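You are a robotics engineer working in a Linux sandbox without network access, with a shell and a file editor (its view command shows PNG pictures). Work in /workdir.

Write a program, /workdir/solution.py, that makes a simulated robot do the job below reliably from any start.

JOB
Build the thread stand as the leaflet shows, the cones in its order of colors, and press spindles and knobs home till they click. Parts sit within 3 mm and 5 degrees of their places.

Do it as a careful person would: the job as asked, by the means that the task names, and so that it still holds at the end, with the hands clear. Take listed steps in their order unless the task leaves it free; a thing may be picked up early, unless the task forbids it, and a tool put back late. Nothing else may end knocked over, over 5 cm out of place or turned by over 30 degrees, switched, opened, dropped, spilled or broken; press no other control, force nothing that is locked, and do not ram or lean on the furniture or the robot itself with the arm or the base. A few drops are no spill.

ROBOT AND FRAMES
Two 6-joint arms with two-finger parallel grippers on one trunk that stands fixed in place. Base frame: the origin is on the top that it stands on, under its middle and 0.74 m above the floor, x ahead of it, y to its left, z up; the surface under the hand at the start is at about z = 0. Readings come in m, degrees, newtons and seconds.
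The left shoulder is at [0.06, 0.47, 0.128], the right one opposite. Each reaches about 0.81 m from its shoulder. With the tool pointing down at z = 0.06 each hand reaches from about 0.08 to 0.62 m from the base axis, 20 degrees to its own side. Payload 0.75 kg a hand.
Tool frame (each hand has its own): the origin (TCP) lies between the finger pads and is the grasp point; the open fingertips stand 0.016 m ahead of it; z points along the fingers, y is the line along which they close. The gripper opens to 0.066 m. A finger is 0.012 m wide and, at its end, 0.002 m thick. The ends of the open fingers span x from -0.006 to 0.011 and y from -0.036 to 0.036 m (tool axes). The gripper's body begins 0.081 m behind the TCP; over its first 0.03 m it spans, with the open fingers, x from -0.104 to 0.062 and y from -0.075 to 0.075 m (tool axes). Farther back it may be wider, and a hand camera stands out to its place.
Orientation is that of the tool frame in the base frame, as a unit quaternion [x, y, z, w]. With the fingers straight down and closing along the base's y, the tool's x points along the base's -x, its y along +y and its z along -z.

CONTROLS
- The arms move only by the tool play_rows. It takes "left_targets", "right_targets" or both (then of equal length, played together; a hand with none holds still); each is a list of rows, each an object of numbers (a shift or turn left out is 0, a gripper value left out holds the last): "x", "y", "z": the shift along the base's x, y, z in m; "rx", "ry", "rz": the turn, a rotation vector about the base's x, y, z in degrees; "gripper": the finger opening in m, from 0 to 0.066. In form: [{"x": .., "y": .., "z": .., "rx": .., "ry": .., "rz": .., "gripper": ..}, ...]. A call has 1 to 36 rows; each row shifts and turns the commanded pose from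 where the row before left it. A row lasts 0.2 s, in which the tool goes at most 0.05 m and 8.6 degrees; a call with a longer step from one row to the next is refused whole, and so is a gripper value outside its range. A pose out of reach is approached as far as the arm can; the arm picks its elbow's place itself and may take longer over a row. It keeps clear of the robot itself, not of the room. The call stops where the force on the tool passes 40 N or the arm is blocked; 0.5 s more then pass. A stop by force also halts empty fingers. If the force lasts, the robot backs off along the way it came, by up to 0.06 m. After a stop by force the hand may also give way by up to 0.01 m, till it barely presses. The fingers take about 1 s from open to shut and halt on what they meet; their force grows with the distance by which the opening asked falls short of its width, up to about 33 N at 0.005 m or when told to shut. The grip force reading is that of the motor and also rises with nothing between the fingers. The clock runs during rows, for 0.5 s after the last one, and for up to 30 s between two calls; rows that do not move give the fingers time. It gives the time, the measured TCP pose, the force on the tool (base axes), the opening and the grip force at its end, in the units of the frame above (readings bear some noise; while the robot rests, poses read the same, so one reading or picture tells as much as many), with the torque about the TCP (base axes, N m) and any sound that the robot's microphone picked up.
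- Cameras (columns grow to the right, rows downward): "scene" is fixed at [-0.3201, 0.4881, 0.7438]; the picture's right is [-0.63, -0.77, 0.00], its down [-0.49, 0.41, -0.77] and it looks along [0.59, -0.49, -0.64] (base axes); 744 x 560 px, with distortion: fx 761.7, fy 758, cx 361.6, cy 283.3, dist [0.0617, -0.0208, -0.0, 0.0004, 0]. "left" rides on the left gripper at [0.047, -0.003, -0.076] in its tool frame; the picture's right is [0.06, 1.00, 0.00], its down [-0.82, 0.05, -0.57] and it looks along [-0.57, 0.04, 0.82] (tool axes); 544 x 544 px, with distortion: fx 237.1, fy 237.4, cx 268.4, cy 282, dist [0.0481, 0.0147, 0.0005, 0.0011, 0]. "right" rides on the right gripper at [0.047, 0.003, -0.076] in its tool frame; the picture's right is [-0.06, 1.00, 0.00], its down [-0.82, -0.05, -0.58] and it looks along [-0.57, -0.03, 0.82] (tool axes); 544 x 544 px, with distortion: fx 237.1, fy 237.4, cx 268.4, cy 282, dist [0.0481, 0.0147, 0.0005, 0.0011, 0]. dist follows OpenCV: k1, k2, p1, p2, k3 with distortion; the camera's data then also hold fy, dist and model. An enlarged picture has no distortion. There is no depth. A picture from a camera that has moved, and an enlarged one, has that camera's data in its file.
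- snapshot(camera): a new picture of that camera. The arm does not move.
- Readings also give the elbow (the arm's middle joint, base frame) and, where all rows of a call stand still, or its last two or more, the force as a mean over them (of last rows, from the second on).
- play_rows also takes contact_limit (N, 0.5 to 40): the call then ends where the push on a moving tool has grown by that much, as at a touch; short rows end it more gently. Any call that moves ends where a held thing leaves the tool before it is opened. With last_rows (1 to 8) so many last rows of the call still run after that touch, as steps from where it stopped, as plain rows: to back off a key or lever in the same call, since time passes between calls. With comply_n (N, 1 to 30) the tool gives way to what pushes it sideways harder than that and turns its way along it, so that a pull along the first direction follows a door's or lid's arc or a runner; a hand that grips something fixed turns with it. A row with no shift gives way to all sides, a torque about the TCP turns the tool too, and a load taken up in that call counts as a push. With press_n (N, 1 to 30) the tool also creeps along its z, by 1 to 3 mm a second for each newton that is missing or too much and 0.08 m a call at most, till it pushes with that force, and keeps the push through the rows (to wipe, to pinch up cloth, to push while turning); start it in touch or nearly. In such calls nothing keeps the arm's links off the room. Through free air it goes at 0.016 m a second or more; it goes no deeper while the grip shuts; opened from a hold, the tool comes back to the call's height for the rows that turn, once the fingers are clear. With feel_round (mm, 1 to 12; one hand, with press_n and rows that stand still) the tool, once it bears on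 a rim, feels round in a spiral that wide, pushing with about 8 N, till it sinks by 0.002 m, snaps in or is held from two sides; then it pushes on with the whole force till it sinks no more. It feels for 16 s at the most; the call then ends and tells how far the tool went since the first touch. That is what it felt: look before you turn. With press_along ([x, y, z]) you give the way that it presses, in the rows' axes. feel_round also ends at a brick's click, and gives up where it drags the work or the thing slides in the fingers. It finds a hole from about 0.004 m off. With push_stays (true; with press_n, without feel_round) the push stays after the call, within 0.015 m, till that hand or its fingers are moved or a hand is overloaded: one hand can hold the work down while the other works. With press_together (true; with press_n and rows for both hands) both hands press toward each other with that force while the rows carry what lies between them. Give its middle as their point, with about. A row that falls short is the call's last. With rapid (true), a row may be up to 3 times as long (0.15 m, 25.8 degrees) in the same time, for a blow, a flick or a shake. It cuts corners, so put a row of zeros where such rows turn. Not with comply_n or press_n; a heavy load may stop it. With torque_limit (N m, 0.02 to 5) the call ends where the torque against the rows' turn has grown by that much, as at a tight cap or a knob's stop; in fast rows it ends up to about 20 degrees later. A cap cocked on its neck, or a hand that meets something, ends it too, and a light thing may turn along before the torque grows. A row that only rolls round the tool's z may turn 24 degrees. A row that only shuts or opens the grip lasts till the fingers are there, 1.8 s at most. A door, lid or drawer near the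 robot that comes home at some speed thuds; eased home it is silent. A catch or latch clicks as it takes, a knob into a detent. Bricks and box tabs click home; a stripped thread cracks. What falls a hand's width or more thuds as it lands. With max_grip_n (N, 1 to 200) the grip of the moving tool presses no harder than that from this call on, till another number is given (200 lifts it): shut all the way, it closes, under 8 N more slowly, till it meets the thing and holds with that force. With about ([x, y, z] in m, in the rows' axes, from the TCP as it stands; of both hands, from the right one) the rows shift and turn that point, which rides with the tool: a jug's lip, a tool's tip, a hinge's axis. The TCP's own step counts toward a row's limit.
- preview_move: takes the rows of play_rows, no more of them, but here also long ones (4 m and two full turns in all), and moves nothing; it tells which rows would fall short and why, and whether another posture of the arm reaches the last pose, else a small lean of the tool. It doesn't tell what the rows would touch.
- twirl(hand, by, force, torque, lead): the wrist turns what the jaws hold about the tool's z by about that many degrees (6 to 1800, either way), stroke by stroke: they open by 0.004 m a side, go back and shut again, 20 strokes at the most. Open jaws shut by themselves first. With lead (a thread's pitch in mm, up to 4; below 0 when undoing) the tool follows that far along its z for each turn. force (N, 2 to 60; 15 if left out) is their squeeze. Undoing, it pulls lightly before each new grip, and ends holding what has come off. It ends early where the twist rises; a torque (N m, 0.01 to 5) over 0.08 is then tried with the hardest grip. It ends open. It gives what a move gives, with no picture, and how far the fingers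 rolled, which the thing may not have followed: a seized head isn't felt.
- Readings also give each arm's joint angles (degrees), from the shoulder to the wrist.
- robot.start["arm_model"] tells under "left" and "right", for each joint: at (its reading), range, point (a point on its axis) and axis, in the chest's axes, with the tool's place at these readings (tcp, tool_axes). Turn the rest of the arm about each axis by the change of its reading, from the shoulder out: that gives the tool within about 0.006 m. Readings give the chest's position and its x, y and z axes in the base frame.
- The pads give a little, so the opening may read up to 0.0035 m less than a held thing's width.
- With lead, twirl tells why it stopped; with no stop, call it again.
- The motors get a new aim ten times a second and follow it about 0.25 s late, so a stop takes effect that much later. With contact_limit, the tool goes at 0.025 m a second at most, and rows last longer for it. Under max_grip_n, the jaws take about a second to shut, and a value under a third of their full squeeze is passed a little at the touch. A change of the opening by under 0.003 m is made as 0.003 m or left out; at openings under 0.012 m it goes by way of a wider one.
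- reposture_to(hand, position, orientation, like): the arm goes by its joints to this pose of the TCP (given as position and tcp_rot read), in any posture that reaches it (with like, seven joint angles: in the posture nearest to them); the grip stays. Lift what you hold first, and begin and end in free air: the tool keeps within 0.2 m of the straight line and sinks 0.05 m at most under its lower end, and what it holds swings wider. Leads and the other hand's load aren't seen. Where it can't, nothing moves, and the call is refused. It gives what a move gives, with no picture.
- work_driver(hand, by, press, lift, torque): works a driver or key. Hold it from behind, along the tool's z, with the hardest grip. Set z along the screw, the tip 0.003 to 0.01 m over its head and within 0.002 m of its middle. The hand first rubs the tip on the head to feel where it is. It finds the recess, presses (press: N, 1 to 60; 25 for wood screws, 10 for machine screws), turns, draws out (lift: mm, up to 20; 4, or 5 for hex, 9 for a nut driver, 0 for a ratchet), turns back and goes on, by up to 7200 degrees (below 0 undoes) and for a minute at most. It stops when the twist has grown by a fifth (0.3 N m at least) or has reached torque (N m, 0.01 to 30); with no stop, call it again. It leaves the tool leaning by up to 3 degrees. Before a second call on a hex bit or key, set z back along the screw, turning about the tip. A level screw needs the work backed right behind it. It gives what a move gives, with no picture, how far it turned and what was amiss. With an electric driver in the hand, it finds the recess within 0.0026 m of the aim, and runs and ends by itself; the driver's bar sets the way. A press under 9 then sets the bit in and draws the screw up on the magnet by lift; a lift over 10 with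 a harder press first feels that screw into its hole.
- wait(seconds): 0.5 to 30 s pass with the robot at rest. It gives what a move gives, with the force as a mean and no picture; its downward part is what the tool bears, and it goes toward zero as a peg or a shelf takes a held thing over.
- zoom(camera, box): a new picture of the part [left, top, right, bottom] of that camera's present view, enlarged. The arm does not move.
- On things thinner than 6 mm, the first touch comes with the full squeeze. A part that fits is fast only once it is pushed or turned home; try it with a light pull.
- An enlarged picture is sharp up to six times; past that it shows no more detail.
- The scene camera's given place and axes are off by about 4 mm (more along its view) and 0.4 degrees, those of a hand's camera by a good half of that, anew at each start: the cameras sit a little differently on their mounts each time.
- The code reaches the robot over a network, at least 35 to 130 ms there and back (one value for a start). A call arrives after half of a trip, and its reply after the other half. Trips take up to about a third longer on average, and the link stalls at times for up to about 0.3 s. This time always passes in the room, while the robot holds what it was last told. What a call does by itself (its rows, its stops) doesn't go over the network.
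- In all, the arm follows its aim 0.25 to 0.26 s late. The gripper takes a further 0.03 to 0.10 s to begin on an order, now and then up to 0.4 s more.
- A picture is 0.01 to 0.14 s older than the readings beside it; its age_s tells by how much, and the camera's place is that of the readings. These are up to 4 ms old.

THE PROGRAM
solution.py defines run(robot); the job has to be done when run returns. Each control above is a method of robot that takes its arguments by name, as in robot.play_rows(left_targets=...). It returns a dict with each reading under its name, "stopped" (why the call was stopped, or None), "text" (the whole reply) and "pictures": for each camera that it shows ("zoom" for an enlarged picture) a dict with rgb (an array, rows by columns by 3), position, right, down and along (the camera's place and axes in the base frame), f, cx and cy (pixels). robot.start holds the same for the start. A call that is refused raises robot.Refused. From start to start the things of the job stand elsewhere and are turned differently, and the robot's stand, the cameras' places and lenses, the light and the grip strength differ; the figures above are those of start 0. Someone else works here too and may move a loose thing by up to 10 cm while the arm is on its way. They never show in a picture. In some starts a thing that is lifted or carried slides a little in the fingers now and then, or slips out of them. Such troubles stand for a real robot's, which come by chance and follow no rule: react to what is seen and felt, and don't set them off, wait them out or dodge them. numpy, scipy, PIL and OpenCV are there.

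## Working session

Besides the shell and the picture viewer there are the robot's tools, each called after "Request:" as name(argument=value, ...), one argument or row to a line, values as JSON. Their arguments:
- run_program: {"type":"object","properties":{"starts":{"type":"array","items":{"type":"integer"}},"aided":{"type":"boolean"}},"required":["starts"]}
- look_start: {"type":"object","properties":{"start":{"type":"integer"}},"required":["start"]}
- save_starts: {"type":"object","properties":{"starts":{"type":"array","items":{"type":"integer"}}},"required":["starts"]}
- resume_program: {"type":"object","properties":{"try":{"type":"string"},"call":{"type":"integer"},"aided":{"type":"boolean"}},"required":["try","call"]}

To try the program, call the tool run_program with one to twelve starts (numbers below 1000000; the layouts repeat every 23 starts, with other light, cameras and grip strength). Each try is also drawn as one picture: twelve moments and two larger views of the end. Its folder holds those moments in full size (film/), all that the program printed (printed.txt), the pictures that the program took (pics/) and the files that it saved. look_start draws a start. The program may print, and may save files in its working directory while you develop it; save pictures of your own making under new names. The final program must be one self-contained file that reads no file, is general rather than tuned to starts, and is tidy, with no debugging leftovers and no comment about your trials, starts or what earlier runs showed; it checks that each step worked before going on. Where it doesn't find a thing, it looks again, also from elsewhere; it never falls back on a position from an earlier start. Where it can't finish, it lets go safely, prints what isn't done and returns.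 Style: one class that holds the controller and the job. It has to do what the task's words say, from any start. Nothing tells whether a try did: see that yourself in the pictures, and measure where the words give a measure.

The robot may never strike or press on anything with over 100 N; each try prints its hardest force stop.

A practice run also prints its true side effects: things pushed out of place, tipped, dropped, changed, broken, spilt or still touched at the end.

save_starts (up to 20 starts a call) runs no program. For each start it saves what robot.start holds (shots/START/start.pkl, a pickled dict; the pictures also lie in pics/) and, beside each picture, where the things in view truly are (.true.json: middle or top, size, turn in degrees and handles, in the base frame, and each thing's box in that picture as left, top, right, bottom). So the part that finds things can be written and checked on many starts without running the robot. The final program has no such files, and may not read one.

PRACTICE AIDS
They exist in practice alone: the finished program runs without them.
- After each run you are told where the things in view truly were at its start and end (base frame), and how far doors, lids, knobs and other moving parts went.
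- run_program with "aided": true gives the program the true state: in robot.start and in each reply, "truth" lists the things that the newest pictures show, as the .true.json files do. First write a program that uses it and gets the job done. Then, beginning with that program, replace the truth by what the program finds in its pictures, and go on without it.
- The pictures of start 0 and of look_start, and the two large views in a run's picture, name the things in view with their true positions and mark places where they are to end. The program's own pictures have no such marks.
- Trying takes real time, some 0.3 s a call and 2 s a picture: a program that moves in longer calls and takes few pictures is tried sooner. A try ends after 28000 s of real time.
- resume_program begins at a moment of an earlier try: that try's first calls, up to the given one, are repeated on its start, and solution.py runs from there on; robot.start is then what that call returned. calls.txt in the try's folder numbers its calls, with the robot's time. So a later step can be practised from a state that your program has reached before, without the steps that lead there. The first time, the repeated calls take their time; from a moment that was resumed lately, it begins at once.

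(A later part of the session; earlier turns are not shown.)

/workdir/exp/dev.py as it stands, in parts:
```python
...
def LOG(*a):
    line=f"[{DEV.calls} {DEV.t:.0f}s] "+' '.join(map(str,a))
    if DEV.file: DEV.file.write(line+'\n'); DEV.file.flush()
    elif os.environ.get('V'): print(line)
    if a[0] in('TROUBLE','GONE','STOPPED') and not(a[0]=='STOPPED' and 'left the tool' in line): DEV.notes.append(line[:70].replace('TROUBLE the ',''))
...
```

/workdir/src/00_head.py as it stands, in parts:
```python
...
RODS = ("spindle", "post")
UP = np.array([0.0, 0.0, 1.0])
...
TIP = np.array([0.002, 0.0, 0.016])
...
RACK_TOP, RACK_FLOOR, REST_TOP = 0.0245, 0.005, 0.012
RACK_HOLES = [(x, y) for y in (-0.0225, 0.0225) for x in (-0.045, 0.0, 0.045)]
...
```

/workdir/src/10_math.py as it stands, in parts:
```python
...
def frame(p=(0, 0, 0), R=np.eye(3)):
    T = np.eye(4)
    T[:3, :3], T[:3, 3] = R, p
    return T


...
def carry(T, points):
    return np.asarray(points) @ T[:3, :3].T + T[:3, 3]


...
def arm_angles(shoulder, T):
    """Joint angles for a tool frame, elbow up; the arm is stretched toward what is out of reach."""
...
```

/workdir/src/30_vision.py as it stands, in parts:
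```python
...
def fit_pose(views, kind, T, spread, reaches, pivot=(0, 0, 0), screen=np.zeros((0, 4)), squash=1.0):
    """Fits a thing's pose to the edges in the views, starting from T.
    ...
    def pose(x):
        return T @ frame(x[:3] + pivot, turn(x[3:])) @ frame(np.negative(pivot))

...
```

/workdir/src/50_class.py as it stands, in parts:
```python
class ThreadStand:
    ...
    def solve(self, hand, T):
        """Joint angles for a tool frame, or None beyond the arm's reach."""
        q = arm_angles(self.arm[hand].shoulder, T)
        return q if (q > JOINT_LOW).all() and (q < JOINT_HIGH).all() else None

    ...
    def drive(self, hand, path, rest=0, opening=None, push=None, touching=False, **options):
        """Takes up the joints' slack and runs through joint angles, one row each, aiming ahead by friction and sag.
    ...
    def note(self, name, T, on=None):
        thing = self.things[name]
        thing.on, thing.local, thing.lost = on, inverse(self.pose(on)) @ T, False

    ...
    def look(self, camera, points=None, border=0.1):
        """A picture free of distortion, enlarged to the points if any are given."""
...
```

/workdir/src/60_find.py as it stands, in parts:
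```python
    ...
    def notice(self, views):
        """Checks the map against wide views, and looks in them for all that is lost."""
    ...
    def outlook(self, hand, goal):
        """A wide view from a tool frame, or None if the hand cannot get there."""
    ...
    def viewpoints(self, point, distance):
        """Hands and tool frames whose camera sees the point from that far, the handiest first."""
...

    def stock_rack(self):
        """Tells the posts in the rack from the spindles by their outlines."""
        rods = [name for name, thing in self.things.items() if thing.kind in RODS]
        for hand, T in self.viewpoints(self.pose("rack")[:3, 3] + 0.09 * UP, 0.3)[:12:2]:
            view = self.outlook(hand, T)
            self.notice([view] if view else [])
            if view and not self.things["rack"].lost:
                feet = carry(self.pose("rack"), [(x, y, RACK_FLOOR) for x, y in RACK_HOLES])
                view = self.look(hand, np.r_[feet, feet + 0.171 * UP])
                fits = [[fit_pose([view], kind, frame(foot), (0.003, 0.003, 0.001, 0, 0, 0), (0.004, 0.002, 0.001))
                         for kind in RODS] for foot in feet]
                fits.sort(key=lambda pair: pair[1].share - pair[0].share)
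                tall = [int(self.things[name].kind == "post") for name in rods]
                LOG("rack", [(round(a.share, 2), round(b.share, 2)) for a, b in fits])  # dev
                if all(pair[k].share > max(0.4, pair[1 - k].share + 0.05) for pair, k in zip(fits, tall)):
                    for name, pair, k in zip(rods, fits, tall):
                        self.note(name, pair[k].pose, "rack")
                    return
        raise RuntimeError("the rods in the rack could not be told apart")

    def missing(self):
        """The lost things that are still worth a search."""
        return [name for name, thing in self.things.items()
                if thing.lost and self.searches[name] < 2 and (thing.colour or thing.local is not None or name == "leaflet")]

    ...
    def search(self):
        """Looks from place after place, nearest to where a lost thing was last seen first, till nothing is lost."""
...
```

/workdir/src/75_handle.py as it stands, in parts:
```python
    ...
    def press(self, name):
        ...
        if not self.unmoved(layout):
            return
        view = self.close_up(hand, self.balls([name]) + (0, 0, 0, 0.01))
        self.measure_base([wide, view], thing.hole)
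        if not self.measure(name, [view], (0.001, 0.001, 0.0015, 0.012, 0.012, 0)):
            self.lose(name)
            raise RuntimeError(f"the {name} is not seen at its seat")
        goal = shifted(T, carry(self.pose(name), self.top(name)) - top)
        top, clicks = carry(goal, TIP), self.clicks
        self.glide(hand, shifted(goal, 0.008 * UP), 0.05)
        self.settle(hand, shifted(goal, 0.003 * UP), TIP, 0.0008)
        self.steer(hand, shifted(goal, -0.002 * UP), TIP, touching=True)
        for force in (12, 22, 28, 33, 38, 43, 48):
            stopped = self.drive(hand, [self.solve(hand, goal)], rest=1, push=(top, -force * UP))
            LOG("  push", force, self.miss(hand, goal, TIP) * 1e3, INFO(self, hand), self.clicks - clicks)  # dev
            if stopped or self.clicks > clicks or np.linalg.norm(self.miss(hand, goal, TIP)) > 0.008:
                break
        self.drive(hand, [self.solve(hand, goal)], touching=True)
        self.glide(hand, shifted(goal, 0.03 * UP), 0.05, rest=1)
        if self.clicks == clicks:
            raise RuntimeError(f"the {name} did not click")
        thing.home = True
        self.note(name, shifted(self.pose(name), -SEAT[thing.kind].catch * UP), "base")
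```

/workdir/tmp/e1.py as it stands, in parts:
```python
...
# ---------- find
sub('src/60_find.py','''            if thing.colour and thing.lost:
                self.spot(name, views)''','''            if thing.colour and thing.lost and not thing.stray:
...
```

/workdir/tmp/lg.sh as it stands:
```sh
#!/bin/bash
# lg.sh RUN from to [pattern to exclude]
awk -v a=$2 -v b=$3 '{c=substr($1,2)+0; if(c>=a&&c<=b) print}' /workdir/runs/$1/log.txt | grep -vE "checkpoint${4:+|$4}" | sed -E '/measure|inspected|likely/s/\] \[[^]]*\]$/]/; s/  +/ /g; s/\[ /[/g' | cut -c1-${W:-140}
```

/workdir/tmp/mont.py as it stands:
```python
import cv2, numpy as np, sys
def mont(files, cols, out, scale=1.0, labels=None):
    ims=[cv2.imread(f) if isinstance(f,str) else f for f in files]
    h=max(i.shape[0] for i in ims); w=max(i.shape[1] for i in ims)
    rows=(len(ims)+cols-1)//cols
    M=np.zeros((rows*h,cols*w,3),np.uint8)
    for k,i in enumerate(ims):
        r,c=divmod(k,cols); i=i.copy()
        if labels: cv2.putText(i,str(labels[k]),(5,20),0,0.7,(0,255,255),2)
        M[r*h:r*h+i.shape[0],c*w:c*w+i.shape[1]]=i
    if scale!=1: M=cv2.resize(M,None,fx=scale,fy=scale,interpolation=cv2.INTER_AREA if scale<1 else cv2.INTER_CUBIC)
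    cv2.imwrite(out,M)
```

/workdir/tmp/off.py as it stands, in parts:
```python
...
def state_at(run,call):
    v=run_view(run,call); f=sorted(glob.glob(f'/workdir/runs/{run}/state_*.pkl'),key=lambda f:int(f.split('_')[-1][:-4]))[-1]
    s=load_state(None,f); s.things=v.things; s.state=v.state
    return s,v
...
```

```bash
cd /workdir && cat > tmp/posts.py <<'E'
import sys,glob,re
import numpy as np
for pre in sys.argv[1:]:
  out=[]
  for f in sorted(glob.glob(f'/workdir/runs/{pre}*/log.txt')):
    cur=None
    for l in open(f):
        c=int(l[1:].split()[0])
        m=re.search(r'\] mate (\w+) (\S+) (\d)',l) or re.search(r'\] mate (bar) ()(\d)',l)
        if m: cur=(m.group(1),m.group(3),c)
        if ']   try' in l and cur:
            n=l.count('[')-1
            out.append((f.split('/')[-2][-2:],cur[0] if cur[0] in('post','spindle','pad','knob','bar') else 'cone',cur[1],c-cur[2],n))
  for k in ('spindle','post','pad','cone','bar','knob'):
    v=[o for o in out if o[1]==k]
    if v: print(pre,k,len(v),'calls',np.percentile([o[3] for o in v],[10,50,90,100]),'trace',np.percentile([o[4] for o in v],[10,50,90,100]))
  print([(o[0],o[2],o[3]) for o in out if o[1]=='post'])
E
python3 tmp/posts.py 052 056 057; grep -h "try" runs/057_start88/log.txt | sed -n '14,17p' | sed -E 's/  +/ /g; s/\[ /[/g'; grep -h "try" runs/057_start86/log.txt | sed -n '13,14p' | sed -E 's/  +/ /g; s/\[ /[/g';  grep -h "try" runs/057_start92/log.txt | sed -n '13,14p' | sed -E 's/  +/ /g; s/\[ /[/g'
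```

```text
052 spindle 50 calls [10.  13.  20.1 38. ] trace [ 3.  3.  6. 15.]
052 post 24 calls [10.3 14.5 21.7 35. ] trace [3.  3.  3.7 9. ]
052 pad 48 calls [12.  14.  21.3 35. ] trace [ 4.   5.   6.3 12. ]
052 cone 49 calls [12. 14. 19. 33.] trace [ 4.  4.  6. 13.]
052 bar 13 calls [14.2 15.  23.6 28. ] trace [4.  4.  7.8 9. ]
052 knob 24 calls [11.  12.  15.7 26. ] trace [4.  4.  5.4 6. ]
[('53', '5', 24), ('53', '0', 10), ('54', '5', 35), ('54', '0', 14), ('55', '5', 18), ('55', '0', 20), ('56', '5', 22), ('56', '0', 11), ('57', '5', 18), ('57', '0', 10), ('58', '5', 21), ('58', '0', 12), ('59', '5', 13), ('59', '0', 13), ('60', '5', 14), ('60', '0', 12), ('61', '5', 16), ('61', '0', 10), ('62', '0', 20), ('62', '5', 19), ('63', '0', 11), ('63', '5', 15), ('65', '0', 17), ('65', '5', 11)]
056 spindle 42 calls [11.  13.  23.8 39. ] trace [ 3.  3.  6. 10.]
056 post 24 calls [11.  16.  31.9 50. ] trace [ 3.   3.5 12.5 16. ]
056 pad 40 calls [12.  14.  17.1 26. ] trace [4. 5. 6. 9.]
056 cone 40 calls [11.9 13.  17.2 24. ] trace [4. 4. 5. 9.]
056 bar 9 calls [14.8 16.  18.2 19. ] trace [4.  4.  5.2 6. ]
056 knob 18 calls [11.7 12.  14.  16. ] trace [4. 4. 4. 4.]
[('75', '0', 17), ('75', '5', 10), ('76', '5', 16), ('76', '0', 16), ('77', '5', 13), ('77', '0', 14), ('77', '0', 11), ('78', '5', 25), ('78', '5', 11), ('78', '0', 10), ('79', '5', 21), ('79', '5', 50), ('79', '5', 27), ('79', '5', 49), ('80', '5', 34), ('80', '0', 20), ('81', '5', 12), ('81', '0', 11), ('82', '5', 19), ('82', '0', 16), ('83', '5', 14), ('83', '0', 12), ('84', '5', 21), ('84', '0', 11)]
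057 spindle 44 calls [10.3 14.  21.  32. ] trace [3. 3. 5. 8.]
057 post 26 calls [12. 21. 42. 62.] trace [ 3.   4.  11.5 14. ]
057 pad 47 calls [13. 15. 24. 55.] trace [ 4.  5.  6. 16.]
057 cone 44 calls [12.  14.  23.7 37. ] trace [ 4.   4.   5.7 10. ]
057 bar 11 calls [15. 18. 24. 27.] trace [4. 4. 8. 8.]
057 knob 22 calls [12.  12.  14.9 19. ] trace [4. 4. 4. 6.]
[('85', '0', 33), ('85', '5', 12), ('86', '0', 54), ('86', '0', 22), ('86', '5', 12), ('87', '5', 26), ('87', '0', 12), ('88', '0', 25), ('88', '0', 62), ('88', '0', 51), ('88', '5', 12), ('89', '5', 13), ('89', '0', 17), ('90', '5', 23), ('90', '0', 21), ('91', '0', 22), ('91', '5', 27), ('92', '5', 26), ('92', '0', 18), ('92', '0', 12), ('93', '5', 11), ('93', '0', 17), ('94', '5', 21), ('94', '0', 13), ('96', '5', 33), ('96', '0', 16)]
[616 960s] try [-0.2 -0.9 0.8] [-0.1 0. 0.1] [0. -0.9 0.1] [-0.3 0.5 -0. ] [-0.2 0.8 -0. ] lag 0.0
[681 1035s] try [0.5 1.7 0.8] [0.1 -0.6 0.2] [0.4 -2.4 0.2] [0.7 0.7 2.6] [-0.4 -2.6 2.7] [0.2 -1.4 3.7] [0. -0.9 3.3] [-0.3 -1.4 2. ] [-0.2 0.1 2.4] [-0.6 -1.3 2.4] [0.3 -1.8 3.3] [0. -0. 3.] [0.3 -0.8 1.6] [-0.1 0.3 0.4] lag 0.0
[735 1098s] try [0. -0.3 0.5] [-0.5 1.4 -0.5] [-1.1 1.8 0.4] [-0.8 1.2 0.6] [-0.1 -1. 2.1] [-0.8 -1.5 2. ] [0.6 -0.8 1.9] [-0.7 -1.4 1.9] [-1.2 -1.9 4.3] [-0.4 -4.2 0.8] [0.3 -0.7 0.7] [-0.3 -0.9 0.2] [-0.6 -0.1 -3. ] [-0.3 -0.7 -6.1] lag 0.0
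[762 1134s] try [0.5 -1.1 1.8] [-0.1 -0.1 -2.9] [-0.3 0.9 -5.2] lag 0.0
[568 938s] try [-0. 0.4 0.6] [-0.4 -0.3 0.8] [0.9 -3. 1.1] [0.8 -1.2 2.8] [0.2 0.1 4.1] [1. 1.2 3.7] [0.2 -0. 2.2] [-1.1 -0.1 1.7] [-0. -0.8 1.7] [0.7 -2. 0.6] [-0.6 2.6 1.9] [0.1 -1.3 3.2] [-0.7 0.7 2.7] lag 0.0
[593 966s] try [-0.4 -0.5 1.2] [-0.2 0.3 0.1] [-1.2 1.4 -0.5] [0.7 -1.7 4.3] [-0.4 0.3 -2.1] [0.3 0.1 -4.4] lag 0.0
[544 848s] try [0.9 -2.5 5.1] [1.5 -1.5 2.7] [0.6 -0.6 0.9] [0. 0.8 -1.6] [0.4 0.4 -1.4] [-0.4 1.5 -7.5] lag 0.0
[576 892s] try [-0.2 -0.4 1.4] [-1.4 0.9 -0.5] [-0.1 -0.4 1.4] [-0.9 0.7 -0.2] [-0.2 -1. -0.4] [0. -1.1 -0.5] lag 0.0
```

```bash
cd /workdir && W=170 tmp/lg.sh 057_start91 270 325; echo;  W=170 tmp/lg.sh 057_start91 600 740 "measure base"; grep -B6 -A3 -E "foot short [5-9]" runs/057_*/log.txt | grep -E "foot|lowered|hold|measure (post|spindle)" | cut -c6-150 | sed -E 's/  +/ /g; s/\[ /[/g' | head -40
```

```text
[286 469s] hold pad 3 0.53 60 moved [-1.15 -0.12 6.16] [1. -0.01 0.18] w 44.1
[286 469s] try [0. -0.8 3.1] [0.4 2.1 1.4] [-0.3 -0.1 2.5] [-0. 3.3 -1.4] [-0.2 2.6 -4.5] lag [-6.3]
[289 477s] lowered [0.82 4.75 5.33] F[1.7 3.5 2. ] w43.3 stop=None
[292 479s] measure pad 3 0.11 11 [0.1 -0.58 -1.49] [-0. -0.01]
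[292 479s] TROUBLE the pad 3 is not seen at its seat
[295 490s] likely pad 0.68 [156.71 195.81 24.07]
[295 490s] likely pad 0.55 [267.58 233.67 24.29]
[295 490s] likely pad 0.4 [152.26 23.53 23.47]
[295 490s] likely pad 0.36 [137.25 56.52 24.81]
[296 490s] inspected pad 3 1 0.06 [150.02 118.65 23.52]
[297 490s] inspected pad 3 1 0.17 [433.45 99.37 7.3 ]
[298 490s] inspected pad 3 1 0.67 [154.65 194.85 42.59]
[300 495s] likely pad 0.68 [155.61 193.76 44.58]
[301 495s] inspected pad 3 2 0.62 [154.88 194.19 45.17]
[303 500s] likely pad 0.73 [155.94 193.23 42.25]
[304 500s] inspected pad 3 3 0.7 [154.7 194.17 44.96]
[304 500s] pick pad 3 left lean 40 cost 9.0 gape 0.064 [0. 0. 40.]
[306 507s] measure pad 3 0.5 57 [-0.1 0.27 -0.73] [55.26 -15.13]
[309 510s] measure pad 3 0.6 67 [-0.14 0.04 0.32] [55.24 -15.19]
[313 514s] at grasp [-0.58 0.68 -0.83]
[316 517s] pinch 44.8 1.2
[316 517s] width 44.8 1.2
[318 520s] hold pad 3 0.64 49 moved [-1.23 -0.08 1.31] [0.21 -0.02 -0.18] w 44.8
[318 520s] mate pad 3 4 cost 1.4 0
[321 527s] hold pad 3 0.8 61 moved [-0.46 0.03 0.82] [-0.09 0.12 0.08] w 44.8
[322 527s] measure base 0.91 373 [0.26 0.9 -0.09] [0.07 -0. ]
[322 527s] measure spindle 2 0.62 71 [0.1 -0.03 0.22] [0.32 0.13]

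[600 907s] measure green cone 0.92 197 [-0.86 -0.18 0.06] [0.16 0.24]
[600 907s] pick post 1 left lean 30 cost 1.4 gape 0.024 [0. 0. 40.]
[602 913s] measure post 1 0.81 128 [-0.4 -0.65 0.1 ] [0.15 0.07]
[605 917s] at grasp [-0.06 -0.02 -0.58]
[606 918s] width 10.6 32.8
[608 921s] hold post 1 0.85 129 moved [0.01 -0.22 -0.96] [0.31 0.01 -0.18] w 10.6
[608 921s] mate post 1 0 cost 0.0 0
[610 927s] hold post 1 0.84 129 moved [0.11 0.02 0.77] [-0.34 0.01 0.2 ] w 10.6
[613 930s] hold post 1 0.84 129 moved [0. 0. -0.01] [0.01 0. -0.01] w 10.6
[630 949s] try [-0.2 1.7 -0.7] [-0.6 1. -1.8] [-0.4 1.2 -4.1] lag 0.0
[631 951s] lowered [-0.23 1.33 0.6 ] F[0.5 -3.1 3.5] w10.6 stop=None
[632 951s] hold post 1 0.68 104 moved [0.63 0.36 -0.24] [-0.15 -0.18 0.09] w 10.6
[632 951s] foot short 0.5
[635 955s] measure post 1 0.93 148 [0.08 -0.28 0.24] [0.16 0.23]
[635 955s] pick post 2 left lean 0 cost 0.0 gape 0.024 [0. 0. 40.]
[637 961s] measure post 2 0.89 140 [-0.96 -0.94 0.43] [-0. 0.07]
[641 966s] at grasp [-0.3 0.11 -0.43]
[642 967s] width 10.6 32.9
[644 970s] hold post 2 0.75 95 moved [0.38 -0.23 0.47] [-0. 0.04 0. ] w 10.6
[644 970s] mate post 2 5 cost 0.0 0
[646 976s] hold post 2 0.72 91 moved [0.07 0.12 -0.43] [-0.03 -0.05 -0. ] w 10.6
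[649 978s] hold post 2 0.62 78 moved [0.01 0.06 0.07] [-0.02 -0.03 -0. ] w 10.6
[671 1003s] try [-0.2 -0.5 2.5] [0.1 -2. 1. ] [-0.4 -0.5 1.2] [-0.8 -0.5 -0.3] [0.1 1.9 -7.1] lag 0.0
[672 1005s] lowered [-0.18 -1.35 1.13] F[2.5 -6.4 4.1] w10.6 stop=None
[673 1005s] hold post 2 0.7 93 moved [-0.39 0.95 -0.59] [0.2 -0.42 0. ] w 10.6
[673 1005s] foot short 1.7
[676 1009s] measure post 2 0.79 125 [0.17 0.14 1.2 ] [0.14 0.24]
[676 1009s] pick bar left lean 20 cost 1.0 gape 0.04 [0. 0. 40.]
[678 1014s] measure bar 0.98 198 [-0.4 -1.83 -1.84] [0.01 -0.09]
[681 1017s] measure bar 0.93 181 [-0.38 -0.14 -0.55] [0. -0.02]
[684 1020s] at grasp [0.01 -0.76 0.31]
[685 1021s] width 20.9 33.3
[687 1023s] hold bar 0.94 169 moved [-0.08 -0.25 -0.06] [0.13 0.03 -0.05] w 20.9
[687 1023s] mate bar 0 cost 0.0 0
[690 1030s] measure post 2 0.59 86 [-0.19 -0.22 0.32] [0.33 0.09]
[693 1034s] hold bar 0.91 163 moved [0.05 -0.01 -0. ] [-0. 0.13 -0. ] w 20.9
[694 1034s] measure post 1 0.23 23 [0.03 0.01 -0.07] [-0.02 0.3 ]
[694 1034s] TROUBLE the post 1 is not seen in its hole
[696 1036s] hold bar 0.91 163 moved [-0. -0.02 0.01] [0. 0.13 -0. ] w 20.9
[696 1036s] set down bar [300. 90. 1.] [0. 0. 1.]
[699 1043s] hold bar 0.92 165 moved [0.01 -0.01 -0. ] [-0.01 0.1 0. ] w 20.9
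[701 1047s] down at [302.12 89.73 3.47]
[704 1050s] measure bar 0.95 185 [1.08 0.71 -0.9 ] [0.14 -0.04]
[707 1059s] likely post 0.65 [260.51 -115.08 97.78]
[707 1059s] likely post 0.55 [409.48 -44.18 72.32]
[707 1059s] likely post 0.49 [208.62 -65.03 84.65]
[707 1059s] likely post 0.47 [443.24 -0.59 25.28]
[708 1059s] inspected post 1 1 0.94 [259.23 -94.02 95.89]
[710 1064s] likely post 0.4 [261.28 -103.62 99.28]
[710 1064s] likely post 0.29 [260.77 -108.06 26.33]
[710 1064s] likely post 0.28 [395.84 -45.84 51.81]
[710 1064s] likely post 0.26 [170.77 11.98 23.51]
[711 1064s] inspected post 1 2 0.92 [258.8 -95.27 93.18]
[713 1072s] likely post 0.3 [268.18 -105.29 26.22]
[713 1072s] likely post 0.27 [261.01 -95.71 95.81]
[713 1072s] likely post 0.23 [412.95 -55.66 66.47]
[713 1072s] likely post 0.2 [183.57 -17.91 73.12]
[714 1072s] inspected post 1 3 0.88 [259.18 -94.7 92.24]
[714 1072s] pick bar left lean 0 cost 0.3 gape 0.04 [0. 0. 40.]
[717 1086s] measure bar 0.98 196 [-0.25 0.27 -0.41] [0.14 -0.05]
[720 1089s] measure bar 0.97 190 [0.21 -0.14 0.19] [0.14 -0.04]
[723 1091s] at grasp [0.57 -0.2 1.15]
[724 1092s] width 20.9 33.7
[726 1095s] hold bar 0.96 175 moved [-0.02 -0.27 0.14] [0.09 0.09 -0. ] w 20.9
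[726 1095s] mate bar 0 cost 0.3 0
[729 1100s] measure post 2 0.72 114 [0.06 -0.66 0.05] [0.31 0.17]
[732 1104s] hold bar 0.96 175 moved [-0.01 -0. 0.04] [0.01 -0.02 0. ] w 20.9
[733 1104s] measure post 1 0.44 59 [0.26 0.16 0.15] [0.11 0.18]
057_start85/log.txt-[91 198s] hold spindle 1 0.62 58 moved [0.03 0.03 0.08] [-0.04 -0.03 0.01] w 10.3
057_start85/log.txt-[102 212s] lowered [-1.11 1.53 -0.01] F[5. -11.9 2.8] w10.6 stop=None
057_start85/log.txt-[103 212s] hold spindle 1 0.62 58 moved [-4.47 0.81 -5.62] [2.87 -0.58 -0.48] w 10.6
057_start85/log.txt:[103 212s] foot short 7.8
057_start85/log.txt-[106 215s] measure spindle 1 0.81 97 [0.28 0.1 0.49] [-0.03 0.05] [0.42 0.23 0.38]
057_start86/log.txt-[121 254s] hold spindle 3 0.71 70 moved [0.06 -0.05 0.15] [-0.07 0.04 0.01] w 10.5
057_start86/log.txt-[132 267s] lowered [0.88 -0.46 0.01] F[6.2 -12.9 2.3] w10.5 stop=None
057_start86/log.txt-[133 267s] hold spindle 3 0.64 61 moved [-1.43 -0.21 -7.04] [1.17 0.1 -0.19] w 10.5
057_start86/log.txt:[133 267s] foot short 8.7
057_start86/log.txt-[136 270s] measure spindle 3 0.76 91 [0.33 -0.11 -0.01] [-0.11 0.1 ] [0.4 0.24 0.39]
057_start88/log.txt-[177 333s] hold spindle 4 0.58 50 moved [-0.04 -0.12 0.14] [-0.03 0.11 -0. ] w 10.5
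057_start88/log.txt-[190 349s] lowered [0.05 -0.97 -0.37] F[0.2 -0.5 7.1] w10.5 stop=None
057_start88/log.txt-[191 349s] hold spindle 4 0.63 53 moved [-0.55 0.3 -4.65] [2.34 -0.15 0.06] w 10.5
057_start88/log.txt:[191 349s] foot short 5.8
057_start88/log.txt-[194 352s] measure spindle 4 0.55 68 [0.77 0.12 -0.07] [-0.05 -0.04] [0.42 0.1 0.59]
057_start90/log.txt-[610 988s] hold post 1 0.77 106 moved [-0.07 -0.7 0.25] [0.07 0.4 -0.06] w 10.6
057_start90/log.txt-[632 1016s] lowered [0.53 -0.98 7.79] F[-3.2 6.7 -0.4] w10.6 stop=None
057_start90/log.txt-[633 1016s] hold post 1 0.77 105 moved [-1.64 -0.36 1.07] [0.19 0.26 -0.15] w 10.6
057_start90/log.txt:[633 1016s] foot short 8.0
057_start90/log.txt-[636 1020s] measure post 1 0.82 131 [-0.18 0.04 -0.49] [0.06 -0.22] [0.58 0.29 0.07]
057_start96/log.txt-[513 817s] hold post 2 0.78 108 moved [0.05 0.3 0.55] [0.45 -0.18 -0.35] w 10.6
057_start96/log.txt-[545 855s] lowered [-0.25 0.32 5.45] F[-4.2 17.4 -1.8] w10.6 stop=None
057_start96/log.txt-[546 855s] hold post 2 0.64 88 moved [-0.54 0.13 0.47] [0.24 -0.1 -0.18] w 10.6
057_start96/log.txt:[546 855s] foot short 5.4
057_start96/log.txt-[549 859s] measure post 2 0.9 144 [-0.15 -0.12 -0.12] [0.03 0.01] [0.61 0.16 0.05]
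```

```bash
cd /workdir && python3 - <<'E'
s=open('src/60_find.py').read()
old=s[s.index('    def stock_rack(self):'):s.index('    def missing(self):')]
new='''    def stock_rack(self):
        """Tells the posts in the rack from the spindles by their outlines, each in the view that shows it best."""
        rods, close = [name for name, thing in self.things.items() if thing.kind in RODS], []
        tall = [int(self.things[name].kind == "post") for name in rods]
        stands = self.viewpoints(self.pose("rack")[:3, 3] + 0.09 * UP, 0.3)
        for hand, T in stands[:12:2] + stands[12::5][:6]:
            view = self.outlook(hand, T)
            self.notice([view] if view else [])
            if view and not self.things["rack"].lost:
                feet = carry(self.pose("rack"), [(x, y, RACK_FLOOR) for x, y in RACK_HOLES])
                close.append(self.look(hand, np.r_[feet, feet + 0.171 * UP]))
                fits = [[max((fit_pose([view], kind, frame(foot), (0.003, 0.003, 0.001, 0, 0, 0), (0.004, 0.002, 0.001)) for view in close),
                             key=lambda fit: fit.share) for kind in RODS] for foot in feet]
                fits.sort(key=lambda pair: pair[1].share - pair[0].share)
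                LOG("rack", [(round(a.share, 2), round(b.share, 2)) for a, b in fits])  # dev
                if all(pair[k].share > max(0.41 - 0.01 * len(close), pair[1 - k].share + 0.05) for pair, k in zip(fits, tall)):
                    for name, pair, k in zip(rods, fits, tall):
                        self.note(name, pair[k].pose, "rack")
                    return
        raise RuntimeError("the rods in the rack could not be told apart")

'''
open('src/60_find.py','w').write(s.replace(old,new))
E
cat > tmp/t_rack.py <<'E'
exec(open('/workdir/tmp/off.py').read())
for run,calls in (('057_start95',(76,79,82,85,88,91)),('053_start70',(76,79)),('045_start47',(76,79)),('057_start93',(76,79))):
    close=[]
    for c in calls:
        s,v=state_at(run,c); close.append(v)
        feet = carry(s.pose("rack"), [(x, y, RACK_FLOOR) for x, y in RACK_HOLES])
        fits = [[max((fit_pose([view], kind, frame(foot), (0.003, 0.003, 0.001, 0, 0, 0), (0.004, 0.002, 0.001)) for view in close), key=lambda fit: fit.share) for kind in RODS] for foot in feet]
        print(run,c,[(round(a.share, 2), round(b.share, 2)) for a, b in fits])
    print(len(s.viewpoints(s.pose("rack")[:3, 3] + 0.09 * UP, 0.3)))
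E
python3 tmp/t_rack.py
```

```text
057_start95 76 [(0.27, 0.55), (0.36, 0.22), (0.27, 0.6), (0.4, 0.13), (0.46, 0.16), (0.49, 0.16)]
057_start95 79 [(0.29, 0.55), (0.58, 0.22), (0.27, 0.6), (0.4, 0.13), (0.52, 0.22), (0.52, 0.17)]
057_start95 82 [(0.29, 0.55), (0.59, 0.26), (0.27, 0.6), (0.49, 0.24), (0.52, 0.22), (0.58, 0.19)]
057_start95 85 [(0.29, 0.55), (0.63, 0.26), (0.27, 0.6), (0.54, 0.24), (0.55, 0.22), (0.58, 0.19)]
057_start95 88 [(0.29, 0.55), (0.63, 0.26), (0.3, 0.68), (0.62, 0.24), (0.55, 0.22), (0.58, 0.19)]
057_start95 91 [(0.33, 0.71), (0.63, 0.26), (0.35, 0.77), (0.62, 0.24), (0.55, 0.22), (0.58, 0.19)]
49
053_start70 76 [(0.4, 0.75), (0.45, 0.25), (0.34, 0.57), (0.34, 0.3), (0.44, 0.3), (0.07, 0.13)]
053_start70 79 [(0.4, 0.75), (0.59, 0.25), (0.34, 0.61), (0.62, 0.3), (0.59, 0.3), (0.57, 0.13)]
47
045_start47 76 [(0.38, 0.8), (0.43, 0.27), (0.36, 0.62), (0.34, 0.26), (0.38, 0.28), (0.64, 0.18)]
045_start47 79 [(0.38, 0.8), (0.58, 0.27), (0.36, 0.62), (0.57, 0.26), (0.6, 0.28), (0.64, 0.22)]
46
057_start93 76 [(0.34, 0.75), (0.39, 0.26), (0.32, 0.6), (0.38, 0.24), (0.37, 0.28), (0.66, 0.15)]
057_start93 79 [(0.38, 0.75), (0.53, 0.26), (0.32, 0.6), (0.66, 0.24), (0.65, 0.28), (0.66, 0.18)]
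47
```

```bash
cd /workdir && python3 - <<'E'
s=open('src/60_find.py').read()
s=s.replace('''max((fit_pose([view], kind, frame(foot), (0.003, 0.003, 0.001, 0, 0, 0), (0.004, 0.002, 0.001)) for view in close),''','''max((fit_pose([shot], kind, frame(foot), (0.003, 0.003, 0.001, 0, 0, 0), (0.004, 0.002, 0.001)) for shot in close),''')
open('src/60_find.py','w').write(s)
s=open('src/75_handle.py').read()
s=s.replace('''        top, clicks = carry(goal, TIP), self.clicks
''','''        top, clicks, q = carry(goal, TIP), self.clicks, arm_angles(self.arm[hand].shoulder, goal)
''').replace('self.drive(hand, [self.solve(hand, goal)], rest=1','self.drive(hand, [q], rest=1').replace('self.drive(hand, [self.solve(hand, goal)], touching=True)','self.drive(hand, [q], touching=True)')
open('src/75_handle.py','w').write(s)
E
grep -n "self.solve" src/*.py | cut -c1-170; ./build.sh exp/full.py
```

```text
src/50_class.py:250:            q = self.solve(hand, shifted(T, rng.normal((0, 0, 0.03), 0.05)))
src/50_class.py:261:        q = self.solve(hand, goal)
src/50_class.py:345:                if self.solve(hand, T) is not None:
src/60_find.py:77:                if strain < 6 and T[2, 3] > CRUISE + 0.02 and self.gap(hand, self.solve(hand, T), balls, hand_boxes(OPEN)) > 0.02:
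src/70_plan.py:6:        q = self.solve(hand, T)
src/70_plan.py:34:                gap = min(gap, self.gap(hand, self.solve(hand, P), balls, boxes, floor=floor))
2087 solution.py
```

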